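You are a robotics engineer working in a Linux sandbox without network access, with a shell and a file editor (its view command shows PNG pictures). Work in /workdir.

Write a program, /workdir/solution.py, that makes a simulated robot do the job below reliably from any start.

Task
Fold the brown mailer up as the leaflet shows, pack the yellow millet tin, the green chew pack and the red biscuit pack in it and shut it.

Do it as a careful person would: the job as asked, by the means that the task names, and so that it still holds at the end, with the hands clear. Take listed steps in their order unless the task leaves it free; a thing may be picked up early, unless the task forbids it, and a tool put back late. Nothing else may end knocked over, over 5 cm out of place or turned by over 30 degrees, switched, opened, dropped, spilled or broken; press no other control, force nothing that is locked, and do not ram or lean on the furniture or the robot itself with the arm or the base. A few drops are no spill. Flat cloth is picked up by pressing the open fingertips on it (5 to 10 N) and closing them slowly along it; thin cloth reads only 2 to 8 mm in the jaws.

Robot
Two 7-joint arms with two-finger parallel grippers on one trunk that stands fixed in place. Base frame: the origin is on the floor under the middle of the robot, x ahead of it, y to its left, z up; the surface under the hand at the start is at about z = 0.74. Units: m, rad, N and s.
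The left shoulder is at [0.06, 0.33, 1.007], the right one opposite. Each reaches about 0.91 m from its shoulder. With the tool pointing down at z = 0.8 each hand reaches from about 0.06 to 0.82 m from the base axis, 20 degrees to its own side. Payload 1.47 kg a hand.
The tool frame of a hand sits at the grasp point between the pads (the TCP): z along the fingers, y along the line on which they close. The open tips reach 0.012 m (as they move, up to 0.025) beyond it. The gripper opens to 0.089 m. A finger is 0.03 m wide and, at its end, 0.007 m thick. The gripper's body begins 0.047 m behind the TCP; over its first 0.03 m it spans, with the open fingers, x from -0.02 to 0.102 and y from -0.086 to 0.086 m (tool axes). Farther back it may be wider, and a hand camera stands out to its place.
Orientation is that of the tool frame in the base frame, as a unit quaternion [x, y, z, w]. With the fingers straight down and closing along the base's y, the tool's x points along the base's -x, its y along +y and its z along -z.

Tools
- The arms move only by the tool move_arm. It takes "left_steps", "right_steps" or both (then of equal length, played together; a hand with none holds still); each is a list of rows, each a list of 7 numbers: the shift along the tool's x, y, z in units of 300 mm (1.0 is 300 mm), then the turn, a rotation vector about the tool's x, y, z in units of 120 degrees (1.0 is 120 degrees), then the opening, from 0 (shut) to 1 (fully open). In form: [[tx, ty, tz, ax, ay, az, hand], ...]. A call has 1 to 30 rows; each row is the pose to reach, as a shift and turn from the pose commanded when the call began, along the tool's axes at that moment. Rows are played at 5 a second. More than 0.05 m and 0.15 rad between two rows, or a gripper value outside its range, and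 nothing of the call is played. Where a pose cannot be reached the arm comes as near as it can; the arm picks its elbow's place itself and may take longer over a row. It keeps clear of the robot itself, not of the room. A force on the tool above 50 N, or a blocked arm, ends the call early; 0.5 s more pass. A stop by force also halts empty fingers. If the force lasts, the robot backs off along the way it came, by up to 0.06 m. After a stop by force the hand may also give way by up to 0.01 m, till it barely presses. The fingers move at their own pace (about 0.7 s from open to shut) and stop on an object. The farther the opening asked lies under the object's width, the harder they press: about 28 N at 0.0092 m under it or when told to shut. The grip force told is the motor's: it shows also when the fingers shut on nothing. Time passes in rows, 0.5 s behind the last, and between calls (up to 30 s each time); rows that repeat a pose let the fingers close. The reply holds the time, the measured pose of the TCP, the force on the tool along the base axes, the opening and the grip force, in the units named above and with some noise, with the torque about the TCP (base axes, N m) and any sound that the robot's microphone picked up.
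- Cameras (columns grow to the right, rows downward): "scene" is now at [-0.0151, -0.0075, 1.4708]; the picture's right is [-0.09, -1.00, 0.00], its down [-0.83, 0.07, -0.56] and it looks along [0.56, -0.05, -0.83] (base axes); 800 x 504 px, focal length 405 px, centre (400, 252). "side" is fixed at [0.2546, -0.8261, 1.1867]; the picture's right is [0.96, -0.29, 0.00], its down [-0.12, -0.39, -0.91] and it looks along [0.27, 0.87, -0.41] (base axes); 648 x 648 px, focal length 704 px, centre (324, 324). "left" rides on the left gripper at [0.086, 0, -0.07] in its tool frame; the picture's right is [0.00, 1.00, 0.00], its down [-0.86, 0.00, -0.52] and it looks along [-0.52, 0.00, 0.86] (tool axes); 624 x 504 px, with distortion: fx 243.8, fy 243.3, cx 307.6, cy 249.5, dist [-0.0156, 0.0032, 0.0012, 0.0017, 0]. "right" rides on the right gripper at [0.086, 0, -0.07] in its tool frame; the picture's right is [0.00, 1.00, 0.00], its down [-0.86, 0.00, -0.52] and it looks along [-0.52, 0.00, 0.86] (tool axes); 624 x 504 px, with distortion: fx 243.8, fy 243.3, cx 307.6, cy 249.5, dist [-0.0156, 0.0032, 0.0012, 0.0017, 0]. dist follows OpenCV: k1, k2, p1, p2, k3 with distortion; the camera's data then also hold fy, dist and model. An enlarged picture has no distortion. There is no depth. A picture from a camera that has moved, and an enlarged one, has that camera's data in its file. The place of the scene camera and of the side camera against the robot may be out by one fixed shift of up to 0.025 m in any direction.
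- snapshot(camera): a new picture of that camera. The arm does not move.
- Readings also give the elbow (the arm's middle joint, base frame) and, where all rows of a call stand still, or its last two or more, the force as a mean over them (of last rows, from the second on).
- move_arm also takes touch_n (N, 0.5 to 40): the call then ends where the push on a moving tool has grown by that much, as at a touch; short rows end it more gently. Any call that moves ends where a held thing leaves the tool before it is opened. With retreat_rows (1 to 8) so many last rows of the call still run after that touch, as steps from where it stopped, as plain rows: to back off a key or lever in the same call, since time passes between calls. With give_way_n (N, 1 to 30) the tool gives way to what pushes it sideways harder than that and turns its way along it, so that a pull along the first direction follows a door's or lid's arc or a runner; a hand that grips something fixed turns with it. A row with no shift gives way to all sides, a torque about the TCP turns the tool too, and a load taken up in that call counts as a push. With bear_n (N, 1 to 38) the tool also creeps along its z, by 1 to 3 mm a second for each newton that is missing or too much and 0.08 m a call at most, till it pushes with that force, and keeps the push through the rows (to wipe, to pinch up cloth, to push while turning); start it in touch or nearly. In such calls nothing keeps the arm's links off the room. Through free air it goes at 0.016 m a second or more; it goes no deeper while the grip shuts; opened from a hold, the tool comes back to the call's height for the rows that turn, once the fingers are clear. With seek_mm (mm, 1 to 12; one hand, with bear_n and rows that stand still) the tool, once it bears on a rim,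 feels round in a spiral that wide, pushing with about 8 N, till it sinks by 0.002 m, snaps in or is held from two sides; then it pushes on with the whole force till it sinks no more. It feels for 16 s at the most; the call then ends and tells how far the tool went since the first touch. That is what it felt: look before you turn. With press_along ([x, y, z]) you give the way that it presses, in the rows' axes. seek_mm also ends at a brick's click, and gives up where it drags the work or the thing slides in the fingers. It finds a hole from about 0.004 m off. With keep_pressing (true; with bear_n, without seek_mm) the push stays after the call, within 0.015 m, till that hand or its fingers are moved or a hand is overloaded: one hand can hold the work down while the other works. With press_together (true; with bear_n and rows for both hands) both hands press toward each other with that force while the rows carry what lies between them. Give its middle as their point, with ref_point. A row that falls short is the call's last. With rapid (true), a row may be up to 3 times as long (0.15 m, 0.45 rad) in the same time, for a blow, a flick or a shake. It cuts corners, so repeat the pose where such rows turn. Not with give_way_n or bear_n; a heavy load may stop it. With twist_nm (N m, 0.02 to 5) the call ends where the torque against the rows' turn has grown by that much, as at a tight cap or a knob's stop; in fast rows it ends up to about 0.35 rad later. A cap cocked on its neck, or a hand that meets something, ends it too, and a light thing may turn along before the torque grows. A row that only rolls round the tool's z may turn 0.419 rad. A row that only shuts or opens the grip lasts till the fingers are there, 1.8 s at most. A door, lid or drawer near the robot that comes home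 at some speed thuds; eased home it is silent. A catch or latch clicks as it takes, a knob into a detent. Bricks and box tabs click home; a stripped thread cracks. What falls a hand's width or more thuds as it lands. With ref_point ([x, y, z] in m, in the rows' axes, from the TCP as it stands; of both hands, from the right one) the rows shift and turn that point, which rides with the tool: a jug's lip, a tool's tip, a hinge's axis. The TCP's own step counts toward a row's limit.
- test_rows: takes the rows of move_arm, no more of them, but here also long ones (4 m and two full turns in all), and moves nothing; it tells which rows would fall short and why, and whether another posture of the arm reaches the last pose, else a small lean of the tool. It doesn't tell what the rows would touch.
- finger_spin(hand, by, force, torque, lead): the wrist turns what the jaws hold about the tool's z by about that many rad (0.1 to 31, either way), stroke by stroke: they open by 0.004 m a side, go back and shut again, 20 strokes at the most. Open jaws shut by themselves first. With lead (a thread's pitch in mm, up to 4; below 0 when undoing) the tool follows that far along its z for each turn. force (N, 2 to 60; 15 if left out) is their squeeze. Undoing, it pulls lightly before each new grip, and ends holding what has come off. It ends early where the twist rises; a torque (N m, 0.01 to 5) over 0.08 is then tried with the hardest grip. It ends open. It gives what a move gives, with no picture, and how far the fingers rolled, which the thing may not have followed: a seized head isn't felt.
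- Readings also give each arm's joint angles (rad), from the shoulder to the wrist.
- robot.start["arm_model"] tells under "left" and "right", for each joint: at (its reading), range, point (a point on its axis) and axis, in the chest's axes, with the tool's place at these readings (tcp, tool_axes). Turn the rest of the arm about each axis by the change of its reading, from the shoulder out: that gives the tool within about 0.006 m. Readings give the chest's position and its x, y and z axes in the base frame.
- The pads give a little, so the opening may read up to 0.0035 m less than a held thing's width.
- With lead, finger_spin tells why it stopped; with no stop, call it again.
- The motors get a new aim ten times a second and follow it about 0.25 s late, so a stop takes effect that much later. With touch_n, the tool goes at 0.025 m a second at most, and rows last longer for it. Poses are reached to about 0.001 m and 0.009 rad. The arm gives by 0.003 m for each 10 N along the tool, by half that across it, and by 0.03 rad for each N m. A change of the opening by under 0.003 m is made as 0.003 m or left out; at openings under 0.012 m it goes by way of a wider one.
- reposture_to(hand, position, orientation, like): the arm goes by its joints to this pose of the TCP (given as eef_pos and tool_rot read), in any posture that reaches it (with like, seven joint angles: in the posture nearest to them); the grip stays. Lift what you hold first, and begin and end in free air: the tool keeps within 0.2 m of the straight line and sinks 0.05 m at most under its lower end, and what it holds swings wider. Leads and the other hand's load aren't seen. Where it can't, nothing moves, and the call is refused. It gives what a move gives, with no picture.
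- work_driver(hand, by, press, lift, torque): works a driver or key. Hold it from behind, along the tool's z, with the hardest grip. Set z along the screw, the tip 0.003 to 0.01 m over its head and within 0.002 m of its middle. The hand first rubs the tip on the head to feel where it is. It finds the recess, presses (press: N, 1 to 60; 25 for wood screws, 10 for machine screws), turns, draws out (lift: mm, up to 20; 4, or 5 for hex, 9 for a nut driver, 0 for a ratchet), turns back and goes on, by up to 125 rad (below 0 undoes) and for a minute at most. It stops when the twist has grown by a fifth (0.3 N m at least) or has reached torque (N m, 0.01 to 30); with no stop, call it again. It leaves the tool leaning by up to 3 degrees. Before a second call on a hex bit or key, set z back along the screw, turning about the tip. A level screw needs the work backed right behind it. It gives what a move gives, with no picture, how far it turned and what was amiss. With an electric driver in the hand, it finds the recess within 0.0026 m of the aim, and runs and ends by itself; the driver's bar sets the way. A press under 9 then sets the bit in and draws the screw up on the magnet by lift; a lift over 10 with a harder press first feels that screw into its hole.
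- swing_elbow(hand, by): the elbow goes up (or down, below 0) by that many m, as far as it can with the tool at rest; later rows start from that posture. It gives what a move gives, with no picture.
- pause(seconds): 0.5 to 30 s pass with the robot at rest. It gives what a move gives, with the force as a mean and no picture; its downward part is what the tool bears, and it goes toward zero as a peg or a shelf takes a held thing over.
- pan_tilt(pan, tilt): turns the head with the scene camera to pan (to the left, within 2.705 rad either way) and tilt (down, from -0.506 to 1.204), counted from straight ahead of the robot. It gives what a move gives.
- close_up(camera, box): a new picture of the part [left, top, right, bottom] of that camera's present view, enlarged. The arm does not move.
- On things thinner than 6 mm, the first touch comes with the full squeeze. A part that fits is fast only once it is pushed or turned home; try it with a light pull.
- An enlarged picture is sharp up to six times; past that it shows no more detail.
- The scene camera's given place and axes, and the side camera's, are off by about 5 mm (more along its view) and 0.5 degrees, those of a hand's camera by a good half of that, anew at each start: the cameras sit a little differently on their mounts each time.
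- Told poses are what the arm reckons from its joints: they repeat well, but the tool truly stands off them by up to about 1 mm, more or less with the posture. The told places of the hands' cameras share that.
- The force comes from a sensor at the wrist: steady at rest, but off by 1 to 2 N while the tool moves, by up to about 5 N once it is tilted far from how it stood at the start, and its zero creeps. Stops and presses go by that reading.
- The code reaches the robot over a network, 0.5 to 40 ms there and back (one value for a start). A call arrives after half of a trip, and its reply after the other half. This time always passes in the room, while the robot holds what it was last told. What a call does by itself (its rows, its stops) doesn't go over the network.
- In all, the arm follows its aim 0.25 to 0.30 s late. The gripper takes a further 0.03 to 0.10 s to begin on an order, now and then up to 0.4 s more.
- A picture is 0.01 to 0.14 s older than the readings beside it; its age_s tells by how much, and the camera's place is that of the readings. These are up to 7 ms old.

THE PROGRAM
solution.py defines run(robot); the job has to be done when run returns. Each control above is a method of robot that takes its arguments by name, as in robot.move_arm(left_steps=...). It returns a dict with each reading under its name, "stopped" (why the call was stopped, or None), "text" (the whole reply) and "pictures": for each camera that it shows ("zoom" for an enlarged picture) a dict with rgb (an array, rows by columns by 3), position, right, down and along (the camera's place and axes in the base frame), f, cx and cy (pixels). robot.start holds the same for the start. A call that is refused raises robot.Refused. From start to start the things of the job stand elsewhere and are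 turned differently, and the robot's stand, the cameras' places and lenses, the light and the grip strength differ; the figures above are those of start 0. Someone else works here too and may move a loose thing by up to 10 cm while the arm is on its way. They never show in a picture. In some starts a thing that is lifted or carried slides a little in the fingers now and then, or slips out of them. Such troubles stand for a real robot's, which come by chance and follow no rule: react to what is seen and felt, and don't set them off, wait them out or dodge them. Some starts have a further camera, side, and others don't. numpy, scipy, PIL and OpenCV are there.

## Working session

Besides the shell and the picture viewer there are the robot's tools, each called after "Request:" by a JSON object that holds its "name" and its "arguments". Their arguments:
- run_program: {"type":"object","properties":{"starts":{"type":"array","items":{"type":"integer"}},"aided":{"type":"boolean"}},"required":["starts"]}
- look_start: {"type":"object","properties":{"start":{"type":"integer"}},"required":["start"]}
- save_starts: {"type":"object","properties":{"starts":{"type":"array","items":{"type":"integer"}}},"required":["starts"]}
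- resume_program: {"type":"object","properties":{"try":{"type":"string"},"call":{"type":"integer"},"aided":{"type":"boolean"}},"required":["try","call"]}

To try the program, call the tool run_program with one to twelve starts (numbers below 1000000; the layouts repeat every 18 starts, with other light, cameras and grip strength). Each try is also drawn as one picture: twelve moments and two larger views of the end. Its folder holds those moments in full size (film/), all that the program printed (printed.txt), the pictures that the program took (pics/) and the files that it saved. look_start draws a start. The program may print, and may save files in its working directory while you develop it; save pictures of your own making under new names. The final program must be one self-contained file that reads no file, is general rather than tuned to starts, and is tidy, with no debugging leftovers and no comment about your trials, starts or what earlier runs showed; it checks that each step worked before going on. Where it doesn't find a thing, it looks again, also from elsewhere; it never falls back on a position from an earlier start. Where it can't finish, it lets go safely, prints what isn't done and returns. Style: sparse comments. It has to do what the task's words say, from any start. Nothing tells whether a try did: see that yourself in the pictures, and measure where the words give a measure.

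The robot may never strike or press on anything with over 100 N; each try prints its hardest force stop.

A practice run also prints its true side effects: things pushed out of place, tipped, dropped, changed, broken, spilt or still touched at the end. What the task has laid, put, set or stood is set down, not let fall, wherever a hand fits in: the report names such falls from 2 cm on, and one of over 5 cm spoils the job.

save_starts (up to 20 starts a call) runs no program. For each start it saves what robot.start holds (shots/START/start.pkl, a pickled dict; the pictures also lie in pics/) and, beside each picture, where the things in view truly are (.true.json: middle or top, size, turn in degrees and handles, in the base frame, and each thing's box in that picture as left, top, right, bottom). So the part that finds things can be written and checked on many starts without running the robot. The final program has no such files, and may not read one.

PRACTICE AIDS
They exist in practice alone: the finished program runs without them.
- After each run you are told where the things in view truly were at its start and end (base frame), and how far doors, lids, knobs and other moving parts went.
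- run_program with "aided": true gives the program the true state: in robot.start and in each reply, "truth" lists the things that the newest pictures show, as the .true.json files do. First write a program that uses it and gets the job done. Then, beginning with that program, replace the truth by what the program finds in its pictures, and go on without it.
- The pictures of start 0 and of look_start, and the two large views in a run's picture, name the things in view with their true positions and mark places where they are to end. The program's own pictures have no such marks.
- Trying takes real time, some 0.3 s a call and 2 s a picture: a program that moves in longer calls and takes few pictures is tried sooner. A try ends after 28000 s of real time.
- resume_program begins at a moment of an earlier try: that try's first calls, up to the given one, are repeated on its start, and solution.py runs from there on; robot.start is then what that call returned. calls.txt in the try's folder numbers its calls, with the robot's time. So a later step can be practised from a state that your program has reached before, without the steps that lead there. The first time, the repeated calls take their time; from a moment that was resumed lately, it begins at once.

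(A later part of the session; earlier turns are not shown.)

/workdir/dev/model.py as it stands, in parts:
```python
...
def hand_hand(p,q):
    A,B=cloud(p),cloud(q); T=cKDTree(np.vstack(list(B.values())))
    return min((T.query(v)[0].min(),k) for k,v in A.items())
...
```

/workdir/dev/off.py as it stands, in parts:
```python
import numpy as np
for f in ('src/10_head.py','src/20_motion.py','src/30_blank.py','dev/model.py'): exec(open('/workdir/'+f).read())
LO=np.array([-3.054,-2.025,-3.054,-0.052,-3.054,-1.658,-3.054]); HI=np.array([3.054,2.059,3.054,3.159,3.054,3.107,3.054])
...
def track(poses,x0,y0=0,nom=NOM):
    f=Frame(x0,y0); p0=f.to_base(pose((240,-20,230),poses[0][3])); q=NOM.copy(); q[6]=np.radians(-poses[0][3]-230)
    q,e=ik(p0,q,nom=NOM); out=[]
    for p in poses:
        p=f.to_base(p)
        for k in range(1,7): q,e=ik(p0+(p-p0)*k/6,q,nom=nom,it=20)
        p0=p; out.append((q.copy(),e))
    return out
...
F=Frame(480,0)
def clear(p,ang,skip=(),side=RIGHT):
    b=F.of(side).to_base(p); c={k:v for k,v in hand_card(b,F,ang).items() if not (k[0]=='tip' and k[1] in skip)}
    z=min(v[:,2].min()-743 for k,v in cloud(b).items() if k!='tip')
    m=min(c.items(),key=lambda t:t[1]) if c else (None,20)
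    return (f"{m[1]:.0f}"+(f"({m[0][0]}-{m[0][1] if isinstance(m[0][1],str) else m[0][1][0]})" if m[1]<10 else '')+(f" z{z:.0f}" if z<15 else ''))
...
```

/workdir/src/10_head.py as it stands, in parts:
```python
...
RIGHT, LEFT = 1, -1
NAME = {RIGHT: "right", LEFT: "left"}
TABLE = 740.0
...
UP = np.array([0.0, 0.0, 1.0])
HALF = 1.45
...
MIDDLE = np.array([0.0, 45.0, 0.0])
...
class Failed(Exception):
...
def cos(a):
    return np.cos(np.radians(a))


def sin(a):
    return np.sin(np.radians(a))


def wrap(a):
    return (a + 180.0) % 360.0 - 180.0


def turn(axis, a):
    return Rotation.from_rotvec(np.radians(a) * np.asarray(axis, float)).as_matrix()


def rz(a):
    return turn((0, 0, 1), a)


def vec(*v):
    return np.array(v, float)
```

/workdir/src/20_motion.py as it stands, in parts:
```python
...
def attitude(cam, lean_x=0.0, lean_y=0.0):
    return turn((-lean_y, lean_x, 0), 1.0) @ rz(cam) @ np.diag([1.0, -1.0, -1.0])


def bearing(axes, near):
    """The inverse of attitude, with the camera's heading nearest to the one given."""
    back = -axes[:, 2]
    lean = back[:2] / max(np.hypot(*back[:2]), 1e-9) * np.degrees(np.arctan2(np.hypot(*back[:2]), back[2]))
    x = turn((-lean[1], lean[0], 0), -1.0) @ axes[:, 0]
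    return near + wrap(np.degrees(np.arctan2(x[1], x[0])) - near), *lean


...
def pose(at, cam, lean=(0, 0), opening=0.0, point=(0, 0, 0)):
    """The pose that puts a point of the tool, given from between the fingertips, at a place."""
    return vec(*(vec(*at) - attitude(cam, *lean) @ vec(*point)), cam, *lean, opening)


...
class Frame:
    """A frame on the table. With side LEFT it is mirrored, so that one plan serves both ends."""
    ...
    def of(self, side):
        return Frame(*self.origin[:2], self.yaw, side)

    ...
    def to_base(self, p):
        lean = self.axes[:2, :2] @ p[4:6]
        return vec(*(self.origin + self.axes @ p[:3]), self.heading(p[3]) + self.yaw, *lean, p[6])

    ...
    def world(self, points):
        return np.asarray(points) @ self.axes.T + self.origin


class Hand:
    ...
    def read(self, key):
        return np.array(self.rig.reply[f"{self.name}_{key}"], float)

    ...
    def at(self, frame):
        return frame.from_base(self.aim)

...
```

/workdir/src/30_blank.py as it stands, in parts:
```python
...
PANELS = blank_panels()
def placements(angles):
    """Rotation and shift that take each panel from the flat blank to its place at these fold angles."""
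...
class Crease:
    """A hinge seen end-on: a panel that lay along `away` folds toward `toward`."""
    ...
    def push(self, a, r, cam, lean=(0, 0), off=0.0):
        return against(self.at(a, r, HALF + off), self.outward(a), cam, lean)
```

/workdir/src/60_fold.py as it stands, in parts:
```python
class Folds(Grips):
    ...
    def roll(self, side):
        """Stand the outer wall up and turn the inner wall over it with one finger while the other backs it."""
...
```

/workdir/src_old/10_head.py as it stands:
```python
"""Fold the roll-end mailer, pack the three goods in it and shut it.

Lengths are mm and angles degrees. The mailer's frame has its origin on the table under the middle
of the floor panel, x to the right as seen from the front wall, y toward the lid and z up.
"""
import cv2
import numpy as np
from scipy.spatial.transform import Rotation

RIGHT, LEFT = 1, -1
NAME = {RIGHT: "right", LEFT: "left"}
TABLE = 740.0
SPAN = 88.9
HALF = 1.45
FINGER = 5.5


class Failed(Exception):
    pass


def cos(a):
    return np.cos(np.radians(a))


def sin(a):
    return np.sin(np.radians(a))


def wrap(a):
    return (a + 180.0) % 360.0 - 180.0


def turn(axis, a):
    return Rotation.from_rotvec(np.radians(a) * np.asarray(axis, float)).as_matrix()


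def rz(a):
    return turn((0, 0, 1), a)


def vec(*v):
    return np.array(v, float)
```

```bash
cd /workdir; grep -n "q7\|!hh\|!low\|!aa-\|!aa[0-4] \|!aa[0-4]$" runs/048_start*/printed.txt | cut -c1-170 | head -20; python3 - <<'E'
import pickle,numpy as np
np.set_printoptions(precision=2,suppress=True,linewidth=200)
for s in (1,14,15):
    for d in pickle.load(open(f'runs/048_start{s}/views.pkl','rb')):
        if 'ears' in d['tag'] or 'wing' in d['tag'] or 'shut' in d['tag'] or 'roll' in d['tag']:
            print(s,d['tag'][:22],d['call'],np.array(d['reply']['left_joint angles']),np.array(d['reply']['right_joint angles']))
E
```

```text
runs/048_start1/printed.txt:95:#257 150 w=34.4 d[-1.1  2. ]/0.2 Rinner=48 Rtop=99 Fr[ 1.  -1.2  1.8] Fl[-1.4 -0.7  4.5] !aa3
runs/048_start14/printed.txt:98:#276 150 w=34.0 d[0.4 0.9]/0.3 Rtop=99 Rinner=49 Fr[0.9 0.2 0.5] Fl[-1.4 -0.3  4.5] !aa-0 !r:link-Router4
runs/048_start14/printed.txt:112:#325 put dz=0.1 w=40.8 d[0. 0.]/0.0  !q7r-3.0
runs/048_start15/printed.txt:62:#172 CHECK d[3.1 2.5]/-3.1 LbE=-2 back=64 front=69 RfE=86 RbE=82 Fr[-0.3  0.2  1.2] Fl[-0.8 -0.3  0. ] !q7r3.0
runs/048_start6/printed.txt:92:#254 150 w=33.8 d[-0.8  1.4]/0.4 Rinner=49 Rtop=99 Fr[ 0.5 -1.1  2.8] Fl[-1.5 -2.1  6.4] !aa3
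1 folding the right ears 168 [-0.17  0.85  1.04  1.75  2.43 -0.82 -0.46] [ 0.8  -0.3  -0.54  2.23 -0.17  1.18  0.35]
1 folding the right ears 186 [ 0.78 -0.3  -0.52  2.23 -0.16  1.18  0.34] [ 0.76 -0.29 -0.5   2.23 -0.15  1.18  1.9 ]
1 folding the left ears 192 [ 0.78 -0.3  -0.52  2.23 -0.16  1.18  0.34] [-0.48  0.46  1.02  2.34 -0.37  0.46  2.35]
1 folding the left ears 210 [ 0.75 -0.29 -0.5   2.23 -0.15  1.18  1.9 ] [ 0.81 -0.3  -0.55  2.22 -0.17  1.19 -2.8 ]
1 rolling the left wall 222 [ 0.78 -0.29 -0.52  2.23 -0.16  1.17  0.34] [ 0.87  0.38 -0.4   2.13  0.23  0.67 -2.77]
1 rolling the left wall 245 [ 0.77 -0.3  -0.51  2.23 -0.16  1.18 -2.8 ] [ 0.75 -0.29 -0.5   2.22 -0.15  1.18  0.33]
1 rolling the right wall 249 [ 0.84  0.41 -0.37  2.07  0.23  0.7  -2.87] [ 0.75 -0.29 -0.5   2.23 -0.15  1.18  0.33]
1 rolling the right wall 272 [ 0.77 -0.3  -0.51  2.23 -0.16  1.18  0.34] [ 0.77 -0.29 -0.51  2.22 -0.15  1.19  0.33]
1 folding the right wing 338 [ 0.91  0.28 -0.34  2.27  0.63  0.55  1.57] [ 0.78 -0.3  -0.52  2.23 -0.16  1.17 -2.27]
1 folding the right wing 352 [ 0.8  -0.3  -0.54  2.22 -0.16  1.19  0.34] [ 0.76 -0.29 -0.5   2.23 -0.15  1.18  1.9 ]
1 folding the left wing  357 [ 0.79 -0.3  -0.53  2.22 -0.16  1.19  0.34] [ 0.91  0.25 -0.33  2.32  0.62  0.5   1.69]
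1 folding the left wing  378 [ 0.76 -0.3  -0.51  2.23 -0.15  1.18  0.34] [ 0.74 -0.3  -0.49  2.23 -0.15  1.18  1.9 ]
1 shutting the lid 383 [ 0.7   0.5  -0.65  2.14  1.44  1.29 -0.94] [ 0.74 -0.3  -0.49  2.23 -0.15  1.18  1.9 ]
1 shutting the lid 404 [ 0.75 -0.29 -0.5   2.23 -0.15  1.18  0.28] [ 0.76 -0.3  -0.5   2.23 -0.16  1.18  1.91]
14 folding the right ears 185 [-0.23  0.95  1.18  1.77  2.26 -0.89 -0.33] [ 0.78 -0.3  -0.52  2.23 -0.16  1.18  0.34]
14 folding the right ears 203 [ 0.75 -0.29 -0.5   2.22 -0.15  1.18  0.33] [ 0.76 -0.3  -0.5   2.23 -0.15  1.18  1.9 ]
14 folding the left ears 209 [ 0.75 -0.29 -0.5   2.22 -0.15  1.18  0.33] [-1.42 -0.62  1.93  2.25  1.18  0.87  1.3 ]
14 folding the left ears 227 [ 0.75 -0.29 -0.5   2.23 -0.15  1.18  1.9 ] [ 0.79 -0.3  -0.53  2.22 -0.16  1.18 -2.79]
14 rolling the left wall 239 [ 0.8  -0.3  -0.54  2.24 -0.17  1.17  0.34] [ 0.86  0.37 -0.38  2.13  0.22  0.67 -2.74]
14 rolling the left wall 265 [ 0.79 -0.3  -0.53  2.23 -0.17  1.18 -2.79] [ 0.74 -0.29 -0.49  2.22 -0.14  1.18  0.32]
14 rolling the right wall 269 [ 0.86  0.41 -0.38  2.08  0.24  0.69 -2.9 ] [ 0.74 -0.29 -0.49  2.22 -0.14  1.18  0.32]
14 rolling the right wall 291 [ 0.76 -0.3  -0.51  2.23 -0.15  1.18  0.33] [ 0.76 -0.3  -0.5   2.23 -0.15  1.18  0.33]
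14 folding the right wing 356 [ 0.92  0.28 -0.35  2.28  0.63  0.56  1.55] [ 0.77 -0.29 -0.52  2.23 -0.15  1.18 -2.28]
14 folding the right wing 370 [ 0.8  -0.3  -0.54  2.23 -0.17  1.18  0.34] [ 0.75 -0.29 -0.49  2.23 -0.15  1.18  1.9 ]
14 folding the left wing  375 [ 0.8  -0.3  -0.54  2.23 -0.17  1.18  0.35] [ 0.92  0.25 -0.32  2.33  0.61  0.49  1.73]
14 folding the left wing  396 [ 0.76 -0.3  -0.5   2.23 -0.15  1.18  0.34] [ 0.75 -0.29 -0.49  2.23 -0.15  1.18  1.9 ]
14 shutting the lid 402 [ 0.69  0.5  -0.64  2.13  1.42  1.31 -0.95] [ 0.75 -0.29 -0.49  2.23 -0.15  1.18  1.9 ]
14 shutting the lid 423 [ 0.78 -0.3  -0.52  2.22 -0.15  1.19  0.26] [ 0.76 -0.3  -0.51  2.23 -0.15  1.18  1.91]
15 folding the right ears 150 [-0.05  0.72  0.84  1.77  2.68 -0.73 -0.64] [ 0.77 -0.3  -0.51  2.23 -0.15  1.18  0.34]
15 folding the right ears 168 [ 0.81 -0.31 -0.55  2.23 -0.17  1.18  0.35] [ 0.75 -0.29 -0.49  2.23 -0.15  1.18  1.9 ]
```

View /workdir/runs/048_start1/film.png

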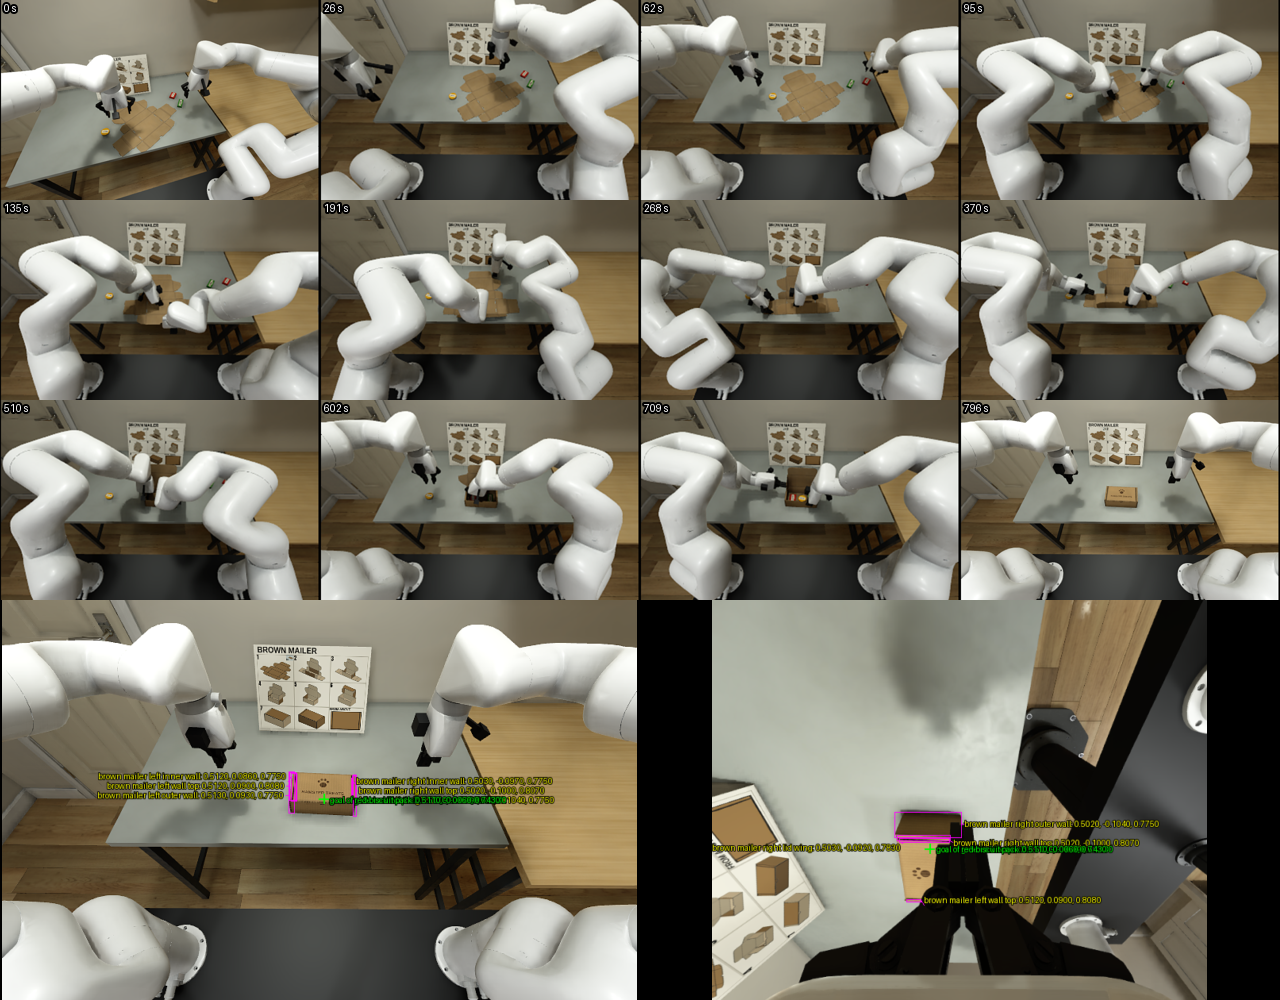

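```bash
cd /workdir
python3 - <<'E'
exec(open('/workdir/dev/off.py').read())
cr=Crease((42,-56.3,HALF),(0,-1,0))
for lx,ly in ((15,-28),(15,0),(5,-10),(0,-10),(0,0),(-8,-10)):
    for x0 in (360,500):
        o=track([pose((250,0,230),-360),pose(cr.at(80,34)+[0,0,130],-360,(lx,ly)),pose(cr.at(80,34),-360,(lx,ly))],x0)
        print(lx,ly,x0,np.round(o[-1][0],2).tolist())
def ear(a,sense):
    wall = np.interp(a, (0, 40, 90, 168), (78, 86, 86, 70)) if sense > 0 else 90
    hinge = (95, sense * (56.3 + 31 * cos(wall)), HALF + 31 * sin(wall))
    return Crease(hinge, (1, 0, 0), (0, -sense * sin(wall), cos(wall))).push(a, 47, -270, (np.interp(a, (40, 90), (55, 60)), 0))
wing=lambda a:Crease((87.4, 58.5, 124), (1, 0, 0), (0, -1, 0)).push(a, 45, -270, (75, -a / 25))
fl=Crease((48, 59, 177.1), UP, (0, -1, 0))
flap=lambda a,o=0:vec(*fl.at(a, 32), *bearing(turn((1, 0, 0), a) @ attitude(-360, 42), -360), o)
for lx in (15,5,0,-8):
    h=F.of(LEFT).to_base(pose(cr.at(90,34),-360,(lx,0)))
    m=lambda ps:min(hand_hand(h,F.to_base(p)) for p in ps)
    print(lx,m([ear(a,-1) for a in(90,130,168)]),m([wing(a) for a in(90,130,182)]),m([flap(a,30) for a in(0,55,80,104)]),
      clear(pose(cr.at(90,34),-360,(lx,0)),{'front':90,'back':90,'lid':10,'flap':98,('wing',1):90,('wing',-1):130},skip=('front',)),clear(pose(cr.at(90,34),-360,(lx,0),36),{'front':90,'back':90,('wing',1):90},skip=('front',)))
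E
```

```text
15 -28 360 [-0.49, -0.41, 1.48, 2.98, -0.39, -0.31, 3.05]
15 -28 500 [-0.16, 0.28, 0.68, 2.43, -1.94, 0.16, 3.05]
15 0 360 [1.17, -0.07, -0.32, 2.75, 0.53, 0.3, 1.93]
15 0 500 [0.76, 0.23, -0.16, 2.34, 0.56, 0.49, 1.69]
5 -10 360 [1.09, -0.07, -0.22, 2.75, -0.32, 0.29, 2.75]
5 -10 500 [0.88, 0.21, -0.21, 2.41, 0.01, 0.34, 2.24]
0 -10 360 [1.11, -0.04, -0.19, 2.68, -0.37, 0.42, 2.81]
0 -10 500 [0.93, 0.23, -0.25, 2.36, -0.13, 0.43, 2.38]
0 0 360 [1.09, 0.01, -0.21, 2.59, 0.0, 0.54, 2.45]
0 0 500 [0.86, 0.29, -0.21, 2.22, 0.1, 0.65, 2.15]
-8 -10 360 [1.14, 0.03, -0.16, 2.57, -0.39, 0.6, 2.88]
-8 -10 500 [0.99, 0.28, -0.26, 2.26, -0.27, 0.6, 2.53]
15 (np.float64(77.19622247606642), 'tip') (np.float64(83.67558318446983), 'body') (np.float64(74.03840413790726), 'body') 0(body-flap) 3(body-wing)
5 (np.float64(76.72991952540178), 'tip') (np.float64(69.63865196362079), 'body') (np.float64(59.55047205095955), 'body') 0(body-flap) 4(body-wing)
0 (np.float64(73.00730075587653), 'body') (np.float64(62.0864740753608), 'body') (np.float64(46.72254158656178), 'body') 0(body-flap) 14
-8 (np.float64(56.12791673259345), 'body') (np.float64(49.999636913217145), 'body') (np.float64(26.875040314454246), 'body') 0(body-flap) 20
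```

```bash
cd /workdir; python3 - <<'E'
exec(open('/workdir/dev/off.py').read())
cr=Crease((42,-56.3,HALF),(0,-1,0))
for cam in (-360,-180):
  for lx,ly in ((0,0),(0,-28),(-10,-28),(-18,-28),(-10,0)):
    for x0 in (360,490) if ly==0 else (490,):
        o=track([pose((250,0,230),cam),pose(cr.at(90,34)+[0,0,130],cam,(lx,0)),pose(cr.at(90,34),cam,(lx,0)),pose(cr.at(90+ly,34),cam,(lx,ly))],x0)
        print(cam,lx,ly,x0,np.round(o[-1][0],2).tolist())
def ear(a,sense):
    wall = np.interp(a, (0, 40, 90, 168), (78, 86, 86, 70)) if sense > 0 else 90
    hinge = (95, sense * (56.3 + 31 * cos(wall)), HALF + 31 * sin(wall))
    return Crease(hinge, (1, 0, 0), (0, -sense * sin(wall), cos(wall))).push(a, 47, -270, (np.interp(a, (40, 90), (55, 60)), 0))
for lx in (0,-10):
    h=F.of(LEFT).to_base(pose(cr.at(90,34),-180,(lx,0)))
    m=lambda ps:min(hand_hand(h,F.to_base(p)) for p in ps)
    print(lx,m([ear(a,-1) for a in(0,90,130,168)]),m([ear(a,1) for a in(0,90,130,168)]))
E
grep -n "Lwing=\|front=" runs/048_start1/printed.txt | sed -n 14,34p | cut -c1-150
```

```text
-360 0 0 360 [1.08, 0.02, -0.21, 2.58, 0.01, 0.55, 2.43]
-360 0 0 490 [0.87, 0.28, -0.21, 2.23, 0.1, 0.64, 2.16]
-360 0 -28 490 [1.54, 0.23, -0.83, 2.52, -1.0, 0.18, 3.05]
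-360 -10 -28 490 [1.37, 0.25, -0.55, 2.42, -0.88, 0.46, 3.05]
-360 -18 -28 490 [1.34, 0.31, -0.45, 2.32, -0.79, 0.65, 3.05]
-360 -10 0 360 [1.09, 0.11, -0.17, 2.44, -0.13, 0.74, 2.59]
-360 -10 0 490 [0.93, 0.35, -0.22, 2.1, -0.08, 0.81, 2.34]
-180 0 0 360 [1.08, 0.02, -0.21, 2.58, 0.01, 0.55, -0.71]
-180 0 0 490 [0.87, 0.28, -0.21, 2.23, 0.1, 0.64, -0.98]
-180 0 -28 490 [1.1, 0.18, -0.39, 2.49, -1.17, 0.27, 0.26]
-180 -10 -28 490 [1.14, 0.22, -0.32, 2.41, -0.96, 0.51, 0.12]
-180 -18 -28 490 [1.18, 0.29, -0.28, 2.32, -0.86, 0.69, 0.05]
-180 -10 0 360 [1.09, 0.1, -0.17, 2.44, -0.13, 0.74, -0.55]
-180 -10 0 490 [0.93, 0.35, -0.22, 2.11, -0.08, 0.81, -0.8]
0 (np.float64(22.242870136284516), 'cam') (np.float64(59.865398173906605), 'cam')
-10 (np.float64(7.194890655319305), 'cam') (np.float64(47.879050270262375), 'cam')
51:#157 free d[-0.3  8.4]/2.0 LfE=-6 RfE=-6 front=83 Fl[ 1.   0.1 17.6]
54:#162 CHECK d[0. 0.]/0.0 LfE=-6 RfE=-6 back=75 front=83
55:#170 at d[0.  0.4]/-0.2 back=72 front=90 Fl[ 0.1 -0.1  4.1]
64:#186 CHECK d[0. 0.]/0.0 LfE=-6 RfE=88 back=65 front=66 RbE=82
65:#194 at d[-0.4  0. ]/0.0 front=90
68:#197 free d[ 0.2 -0. ]/-0.4 LbE=83 Lwing=1 back=64
74:#210 CHECK d[0. 0.]/0.0 LbE=83 LfE=87 RfE=88 back=66 front=66 RbE=82
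75:#212 erect 84 z=66.2 d[-0.4  0.3]/0.4 front=72 Fl[-0.1  0.1  5.8]
76:#213 erect 76 z=61.3 d[-0.4  0.3]/0.4 back=79 front=80 Fl[-0.2  0.1  4.7] !l:link-lid3,link-Lwing1
77:#214 erect 68 z=58.7 d[-0.4  0.3]/0.4 Lwing=0 back=83 front=85 lid=-3 Fl[-0.7  0.4  7.2] !l:link-lid2,link-Lwing0
78:#215 erect 62 z=56.7 d[-0.4  0.3]/0.4 LfE=89 back=84 front=88 Fl[-0.8  0.5  9.6] !l:link-lid2,link-Lwing0
79:#218 pinch w=3.2 d[-0.2 -0. ]/0.1 LbE=84 RfE=90 front=89 RbE=90 Fl[-0.7  0.5  8.7] !l:link-lid2,link-Lwing0
89:#245 CHECK d[0. 0.]/0.0 Louter=90 Ltop=89 Linner=91 LbE=90 LfE=90 RfE=88 back=88 front=90 RbE=83
101:#272 CHECK d[0. 0.]/0.0 Louter=90 Ltop=88 Linner=91 LbE=90 LfE=90 RfE=90 Rinner=89 back=89 Rtop=91 Router=90 front=90 RbE=90
106:#291 CHECK d[0. 0.]/0.0 Louter=90 Ltop=88 Linner=91 LbE=90 LfE=90 RfE=90 Rinner=89 back=89 Rtop=91 Router=90 front=90 RbE=90
111:#312 CHECK d[0. 0.]/0.0 Louter=90 Ltop=88 Linner=91 LbE=90 LfE=90 RfE=90 Rinner=89 back=89 Rtop=91 Router=90 front=90 RbE=90
116:#331 CHECK d[0. 0.]/0.0 Louter=90 Ltop=88 Linner=91 LbE=90 LfE=90 RfE=90 Rinner=89 back=89 Rtop=91 Router=90 front=90 RbE=90
118:#343 90 d[-0.7 -0. ]/-0.1 tilt1 front=91 Rwing=88 Fr[ 1.3  0.9 -0.2] Fl[-0.8 -1.3  2. ]
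119:#344 top d[-1.9  1.9]/0.5 front=90 lid=-4 Rwing=172 Fr[ 0.7 -1.1  0.3] Fl[-2.   0.2  2.8]
122:#352 CHECK d[0. 0.]/0.0 Louter=90 Ltop=88 Linner=92 LbE=90 LfE=90 RfE=90 Rinner=89 back=89 Rtop=91 Router=90 front=90 RbE=90 Rwing=90
124:#360 90 d[ 0.  -0.5]/0.1 Lwing=89 Fr[ 0.8 -1.2  1.9] Fl[-1.6  0.8 -0.1]
```

```bash
cd /workdir; cat > dev/mv.py <<'E'
import sys,pickle,cv2,numpy as np
r=sys.argv[1]; D=pickle.load(open(f'runs/{r}/views.pkl','rb')); ids=[int(a) for a in sys.argv[2:]] or range(len(D))
if len(sys.argv)==2:
    print([(i,d['tag'][:18]) for i,d in enumerate(D)]); sys.exit()
ims=[]
for i in ids:
    a=cv2.imread(f'runs/{r}/v{i:03d}.jpg'); s=min(440/a.shape[1],350/a.shape[0]); a=cv2.resize(a,None,fx=s,fy=s,interpolation=cv2.INTER_AREA)
    a=np.pad(a,((0,350-a.shape[0]),(0,440-a.shape[1]),(0,0))); cv2.putText(a,f"{i} {D[i]['tag']}",(4,16),0,0.5,(0,255,255),1); ims.append(a)
while len(ims)%4: ims.append(ims[0]*0)
cv2.imwrite('/tmp/a.png',np.vstack([np.hstack(ims[k:k+4]) for k in range(0,len(ims),4)]))
E
python3 dev/mv.py 048_start14; python3 dev/mv.py 048_start14 2 3 14 16 18 20 21 24 25 26 27 28 31 32 41 42
```

```text
[(0, 'survey'), (1, 'start'), (2, 'calib'), (3, 'calib'), (4, 'hand green chew pa'), (5, 'hand red biscuit p'), (6, 'making room'), (7, 'raising the front '), (8, 'raising the front '), (9, 'raising the front '), (10, 'raising the front '), (11, 'raising the front '), (12, 'raising the front '), (13, 'raising the front '), (14, 'raising the back w'), (15, 'raising the back w'), (16, 'creasing the long '), (17, 'creasing the long '), (18, 'creasing the long '), (19, 'folding the right '), (20, 'folding the right '), (21, 'folding the left e'), (22, 'folding the left e'), (23, 'rolling the left w'), (24, 'rolling the left w'), (25, 'rolling the right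 '), (26, 'rolling the right '), (27, 'hand green chew pa'), (28, 'packing the green '), (29, 'held green chew pa'), (30, 'packing the green '), (31, 'hand red biscuit p'), (32, 'packing the red bi'), (33, 'held red biscuit p'), (34, 'packing the red bi'), (35, 'hand yellow millet'), (36, 'packing the yellow'), (37, 'held yellow millet'), (38, 'packing the yellow'), (39, 'folding the right '), (40, 'folding the right '), (41, 'folding the left w'), (42, 'folding the left w'), (43, 'shutting the lid'), (44, 'shutting the lid')]
```

View /tmp/a.png

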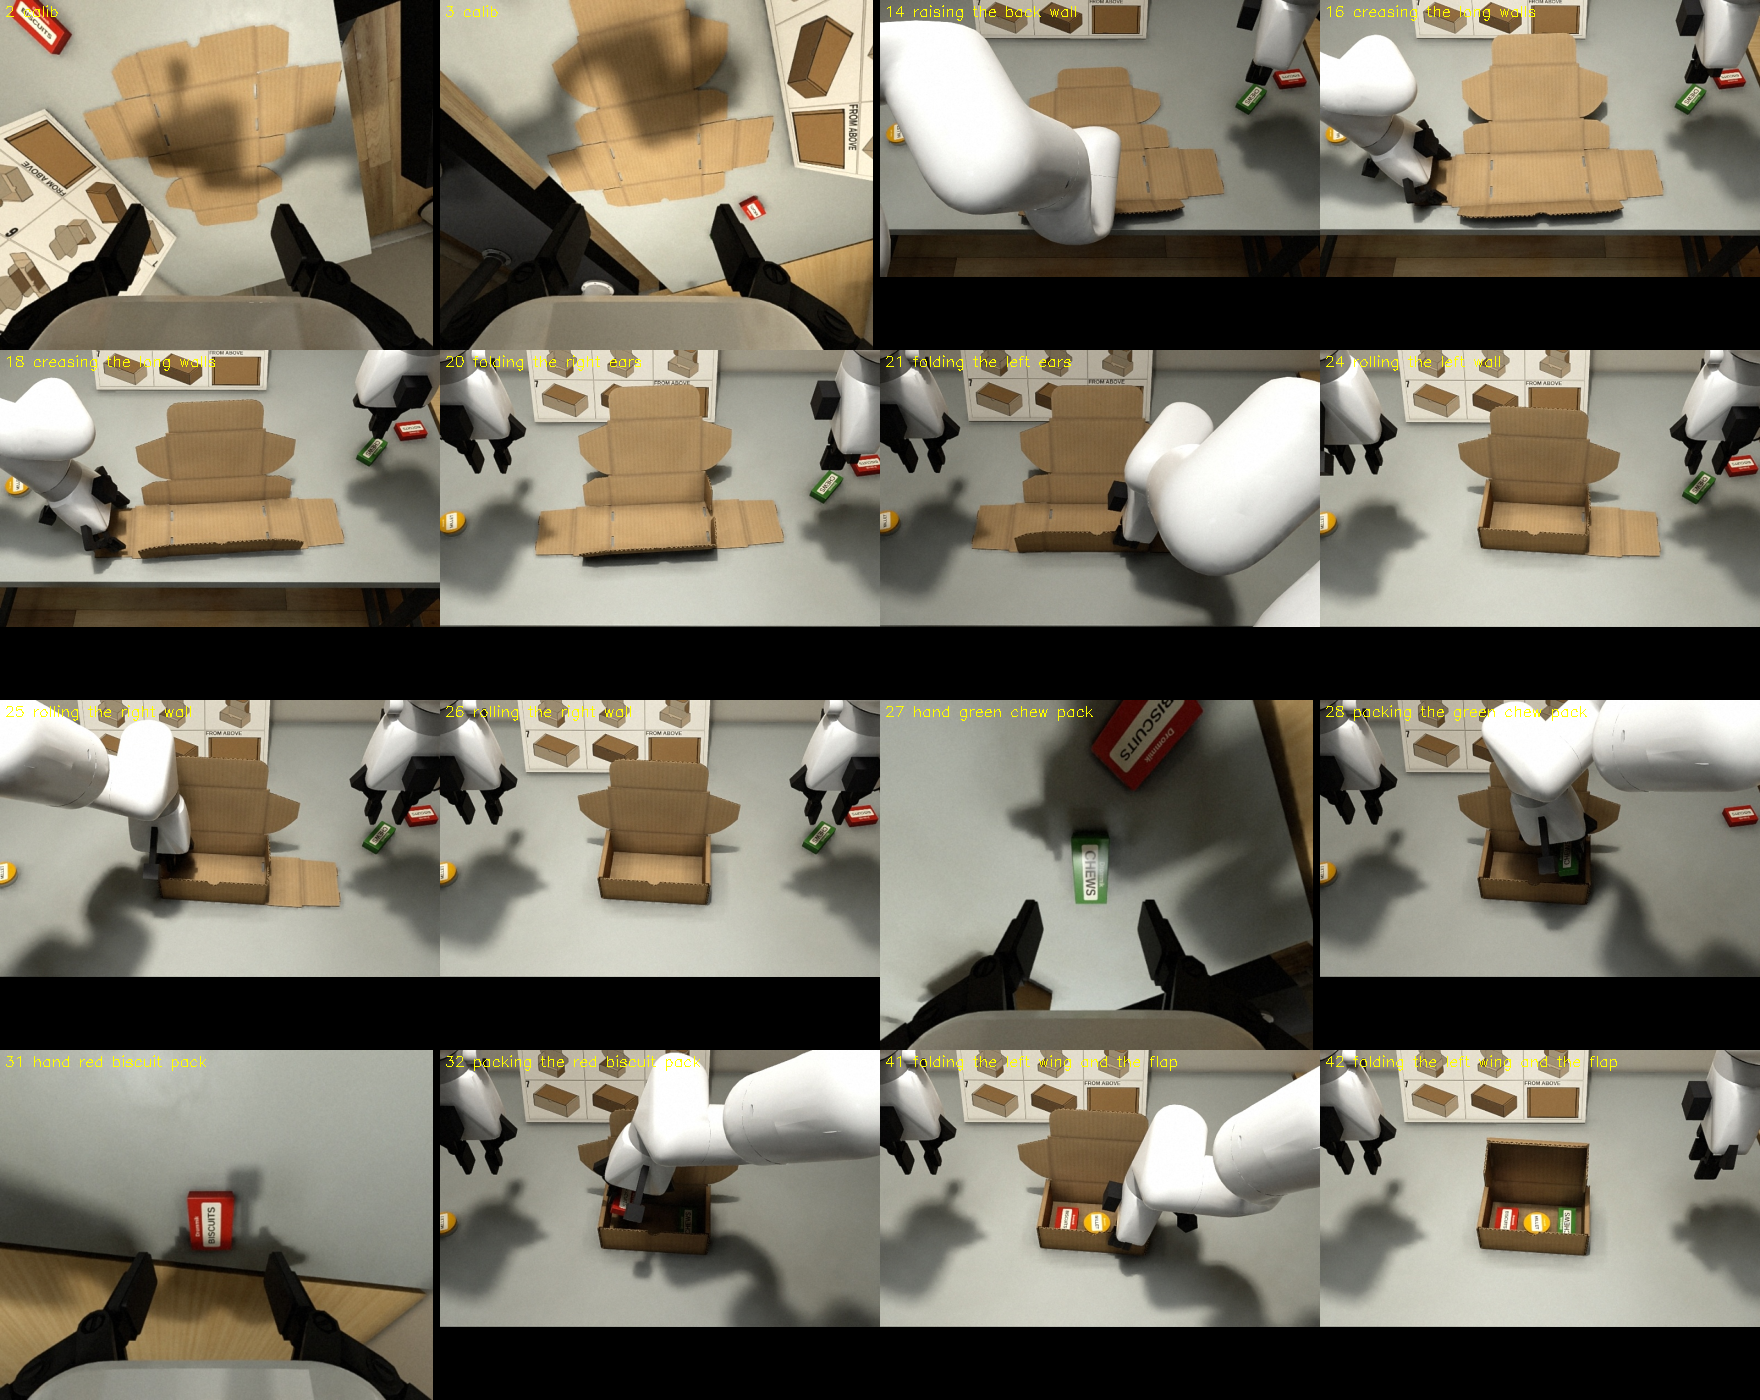

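```bash
cd /workdir; python3 - <<'E'
def sub(f,a,b):
    s=open(f).read(); assert s.count(a)==1,(f,a,s.count(a)); open(f,'w').write(s.replace(a,b))
sub('src/10_head.py','''    return Rotation.from_rotvec(np.radians(a) * np.asarray(axis, float)).as_matrix()''','''    return cv2.Rodrigues(np.radians(a) * np.asarray(axis, float))[0]''')
E
cat > src/40_view.py <<'E'


class View:
    """One picture and its camera. `mend` is the turn and shift that correct the camera's given place."""

    def __init__(self, picture, mend=(np.eye(3), 0.0)):
        self.rgb = picture["rgb"]
        self.place = mend[0] @ (1000.0 * vec(*picture["position"])) + mend[1]
        self.axes = np.array([picture[k] for k in ("right", "down", "along")]) @ mend[0].T
        self.f, self.centre = picture["f"], vec(picture["cx"], picture["cy"]) - 0.5
        self.hidden = np.zeros(self.rgb.shape[:2], np.uint8)
        self.log = np.log(cv2.GaussianBlur(self.rgb.astype(np.float32), (0, 0), 1.0) + 4.0)

    def depth(self, points):
        return (points - self.place) @ self.axes[2]

    def project(self, points):
        v = (points - self.place) @ self.axes.T
        return self.centre + self.f * v[..., :2] / np.maximum(v[..., 2:], 1.0)

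    def ground(self, pixels=None, height=0.0):
        """Where the rays of these pixels, or of all, meet a level plane over the table."""
        if pixels is None:
            pixels = np.stack(np.indices(self.hidden.shape)[::-1], -1)
        rays = (pixels - self.centre) / self.f @ self.axes[:2] + self.axes[2]
        return self.place + rays * (TABLE + height - self.place[2]) / np.minimum(rays[..., 2:], -1e-3)

    def sample(self, image, points, outside=0):
        u, v = np.moveaxis(self.project(points).astype(np.float32), -1, 0)
        return cv2.remap(image, np.atleast_2d(u), np.atleast_2d(v), cv2.INTER_LINEAR, borderValue=outside)

    def hide(self, balls):
        for *centre, radius in balls:
            if self.depth(centre) > radius:
                spot = np.clip(self.project(centre), -9000, 9000).astype(int).tolist()
                cv2.circle(self.hidden, spot, int(self.f * radius / self.depth(centre)), 1, -1)

    def sort_pixels(self, edge):
        """Set `tint`, the colour against the grey of the table, and `card`: 1 for card, -1 for none, 0 for unknown."""
        x, y, _ = np.moveaxis(self.ground(), -1, 0)
        light, warmth = self.log.mean(2), self.log[..., 0] - self.log[..., 2]
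        known = (self.hidden == 0) & (x > edge + 3) & (abs(y) < 520)
        table = known & (x < edge + 450) & (light > np.percentile(light, 30))
        if table.sum() < 2000:
            raise Failed("the table is not in view")
        table &= abs(warmth - np.percentile(warmth[table], 20)) < 0.1
        grey = np.median(self.log[table], axis=0)
        self.tint = self.log - grey
        known &= light > grey.mean() - 1.9
        self.card = (known * np.clip((self.tint[..., 0] - self.tint[..., 2] - 0.33) / 0.2, -1, 1)).astype(np.float32)
        self.slope = np.dstack(np.gradient(light)[::-1]) * (self.hidden == 0)[..., None]


def table_edge(view):
    """The near edge of the table, where the picture steps up in blue."""
    x, y = np.meshgrid(np.arange(180.0, 480.0), np.arange(-450.0, 450.0, 4.0), indexing="ij")
    blue = view.sample(view.rgb[..., 2].astype(np.float32), np.dstack([x, y, np.full_like(x, TABLE)]))
    step = np.median(blue[4:] - blue[:-4], axis=1)
    return x[2 + step.argmax(), 0]


class Match:
    """How well the mailer in some state fits a view. A state has x, y, yaw, the fold angles and `near`,
    by which the camera is nearer than given."""

    STEP = {"x": 1.0, "y": 1.0, "yaw": 0.4, "near": 3.0}
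    SLABS = {name: np.array([(x, y, z) for z in (0, 2 * HALF) for x, y in p[3]]) for name, p in PANELS.items()}

    def __init__(self, view, before):
        self.view, self.before = view, before
        self.ray = self.frame(before).world(MIDDLE) - view.place
        self.pixel = np.linalg.norm(self.ray) / view.f
        self.ray /= np.linalg.norm(self.ray)

    @staticmethod
    def frame(state):
        return Frame(state["x"], state["y"], state["yaw"])

    def outlines(self, state):
        frame, nearer = self.frame(state), state.get("near", 0.0) * self.ray
        return {name: self.view.project(frame.world(self.SLABS[name] @ rot.T + shift) - nearer)
                for name, (rot, shift) in placements(state).items()}

    def shape(self, outlines):
        mask = np.zeros_like(self.view.hidden)
        for outline in outlines.values():
            cv2.fillConvexPoly(mask, cv2.convexHull(np.clip(16 * outline, -2e5, 2e5).astype(np.int32)), 1, shift=4)
        return mask

    def rim(self, outline):
        """The length of a panel's outline along which the picture has an edge."""
        corner = (outline[:len(outline) // 2] + outline[len(outline) // 2:]) / 2
        side = np.roll(corner, -1, 0) - corner
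        u, v = (corner + np.linspace(0.03, 0.97, 24)[:, None, None] * side).astype(np.float32).T
        slope = cv2.remap(self.view.slope, u, v, cv2.INTER_LINEAR)
        across = np.abs(slope[..., 0] * side[:, 1:] - slope[..., 1] * side[:, :1])
        return np.minimum(across * EDGE_GAIN / self.pixel, np.linalg.norm(side, axis=1)[:, None]).mean(1).sum() * self.pixel

    def score(self, state, hinges=()):
        """Card covered less table covered, in square mm. Edges of these panels add to it and changes cost a little."""
        outlines = self.outlines(state)
        mask = self.shape(outlines)
        total = cv2.mean(self.view.card, mask)[0] * cv2.countNonZero(mask) * self.pixel ** 2
        return total + sum(RIM * self.rim(outlines[h]) - COST * abs(state[h] - self.before[h]) for h in hinges)

    def best(self, state, changes, hinges=()):
        return max(({**state, **change} for change in changes), key=lambda s: self.score(s, hinges))

    def climb(self, state, keys, strides):
        hinges = [k for k in keys if k in PANELS]
        top = self.score(state, hinges)
        for stride in strides:
            better = True
            while better:
                better = False
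                for key in keys:
                    for sign in (1, -1):
                        trial = {**state, key: state.get(key, 0.0) + sign * stride * self.STEP.get(key, 1.0)}
                        score = self.score(trial, hinges)
                        if score > top + 1:
                            state, top, better = trial, score, True
                            break
        return state

    def agreement(self, state):
        """The share of card under the shape, the share of table round it, and the area of card seen."""
        mask = self.shape(self.outlines(state))
        size = int(30 / self.pixel)
        inside, ring = self.view.card[mask > 0], self.view.card[cv2.dilate(mask, np.ones((size, size))) > mask]
        card = (inside > 0).sum()
        return card / max((inside != 0).sum(), 1), (ring < 0).sum() / max((ring != 0).sum(), 1), card * self.pixel ** 2


EDGE_GAIN, RIM, COST = 10.0, 4.0, 1.5
E
cat > dev/pv.py <<'E'
import sys,pickle,time,numpy as np,cv2,glob
for f in ('10_head','20_motion','30_blank','40_view'): exec(open(f'/workdir/src/{f}.py').read())
np.set_printoptions(precision=1,suppress=True,linewidth=200)
def load(r):
    D=pickle.load(open(f'/workdir/runs/{r}/views.pkl','rb'))
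    for i,d in enumerate(D):
        p=d['pic']; p['rgb']=cv2.imread(f'/workdir/runs/{r}/v{i:03d}.jpg')[...,::-1].copy()
        if 'dist' in p:
            K=np.array([[p['f'],0,p['cx']-.5],[0,p['fy'],p['cy']-.5],[0,0,1]]); N=K.copy(); N[1,1]=p['f']
            p['rgb']=cv2.undistort(p['rgb'],K,np.array(p['dist']),None,N)
    return D
def balls(reply):
    out=[]
    for s,n in NAME.items():
        A=Rotation.from_quat(reply[n+'_tool_rot']).as_matrix(); t=1000*np.array(reply[n+'_eef_pos']); e=1000*np.array(reply[n+'_elbow'])
        pt=lambda x,z,r:(*(t+A@vec(x,0,z)),r)
        chain=[(60,-330*s,1007,75),(*e,75),pt(0,-240,72),pt(0,-150,50),pt(0,-70,58),pt(0,10,22)]
        out+=[b for a,c in zip(chain,chain[1:]) for b in np.linspace(a,c,14)]+list(np.linspace(pt(30,-130,15),pt(90,-82,26),5))
    return out
def draw(m,st,path=None):
    im=m.view.rgb.copy(); im[m.view.card==0]//=2
    for o in m.outlines(st).values(): cv2.polylines(im,[(16*(o[:len(o)//2]+o[len(o)//2:])/2).astype(np.int32)],True,(0,255,255),1,cv2.LINE_AA,4)
    if path: cv2.imwrite(path,im[...,::-1])
    return im[...,::-1]
FLAT={**dict.fromkeys(PANELS,0.0)}
def search(view,edge):
    g=view.ground(); m=(view.card>0)&(g[...,0]<edge+450)
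    w=view.depth(g[m])**3; c=np.average(g[m],0,w)
    st={**FLAT,'x':c[0],'y':c[1],'yaw':-90}; M=Match(view,st)
    cands=[{**st,'yaw':a,**dict(zip('xy',c-rz(a)@MIDDLE))} for a in range(-180,180,10)]
    cands=sorted(cands,key=M.score)[-4:]
    st=M.best(st,[M.climb(s,('x','y','yaw'),(16,8,4)) for s in cands])
    return M,st
def calibrate(D,verbose=True):
    d=D[0]; v=View(d['pic']); edge=table_edge(v); v.hide(balls(d['reply'])); v.sort_pixels(edge)
    M,st=search(v,edge)
    K=('x','y','yaw','near')
    d=D[1]; v=View(d['pic']); v.hide(balls(d['reply'])); v.sort_pixels(edge); M=Match(v,st); st=M.climb(st,K,(8,4,2,1,.5,.25))
    T=np.array(d['frame']); E=lambda s:vec(s['x']-T[0],s['y']-T[1],wrap(s['yaw']-T[2]),s['near'])
    hs=[]
    for d in D[2:4]:
        h=View(d['pic']); h.sort_pixels(edge+20); H=Match(h,st); s=H.climb({**st,'near':0.},K,(16,8,4,2,1,.5,.25)); hs.append(s)
        if verbose: print('   hand',E(s),np.round(H.agreement(s),2))
    true={k:np.mean([s[k] for s in hs]) for k in K}
    R=rz(true['yaw']-st['yaw']); mend=(R,R@(st['near']*M.ray-Match.frame(st).origin)+Match.frame(true).origin)
    e2=table_edge(View(D[0]['pic'],mend))
    if verbose: print('scene',E(st),np.round(M.agreement(st),2),'hands',E(true),'edge',edge,e2,D[0]['edge']+2)
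    return mend,{**FLAT,**{k:true[k] for k in K[:3]}},e2
if __name__=='__main__':
    for r in sys.argv[1:]:
        t=time.time(); calibrate(load(r)); print(r,round(time.time()-t,1),'s')
E
python3 dev/pv.py 048_start{1,6,9,14,15,16}
```

```text
   hand [ 3.   1.9 -0.5  0. ] [     1.       1.  138972.2]
   hand [-1.5 -4.3 -0.4  0. ] [     1.       1.  137116.7]
scene [ 3.5 -6.1 -0.6 -3. ] [     1.       1.  101744.1] hands [ 0.7 -1.2 -0.4  0. ] edge 349.0 345.0 350
048_start1 0.7 s
   hand [-1.5 -1.3  0.5 -9. ] [     1.       1.  141175.6]
   hand [ 0.5  2.2  0.2 -7.5] [     1.      1. 140735.]
scene [27.7 -7.8  0.6  6. ] [     1.       1.  105759.4] hands [-0.5  0.5  0.3 -8.2] edge 319.0 294.0 300
048_start6 0.7 s
   hand [ 0.2  1.1  0.6 -4.5] [     1.       1.  148468.5]
   hand [-1.8  0.6  0.6 -3. ] [     1.       1.  129062.9]
scene [ 29.2 -10.4  -0.2  12. ] [     1.       1.  107595.7] hands [-0.8  0.9  0.6 -3.8] edge 321.0 294.0 300
048_start9 0.6 s
   hand [ 5.2 -0.5  0.1 -9. ] [     1.       1.  132173.3]
   hand [-1.6 -3.   0.2 -9.8] [     1.      1. 135901.]
scene [-4.8  6.8  0.2 -9. ] [     1.       1.  102641.4] hands [ 1.8 -1.7  0.2 -9.4] edge 291.0 295.0 300
048_start14 0.8 s
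   hand [ 0.7  0.5  1.  -3. ] [     1.       1.  131425.8]
   hand [-1.  -1.5  0.7 -3. ] [     1.       1.  152320.2]
scene [-3.3 12.7  0.6 11.2] [     1.       1.  111070.7] hands [-0.2 -0.5  0.9 -3. ] edge 239.0 246.0 250
048_start15 0.7 s
   hand [ 2.5 -0.5  0.5 -6. ] [     1.       1.  134227.4]
   hand [-1.5 -1.5  0.1 -7.5] [     1.       1.  154021.2]
scene [13.   5.5  0.1 -0.8] [    1.      1.  98282.9] hands [ 0.5 -1.   0.3 -6.8] edge 406.0 392.0 400
048_start16 0.6 s
```

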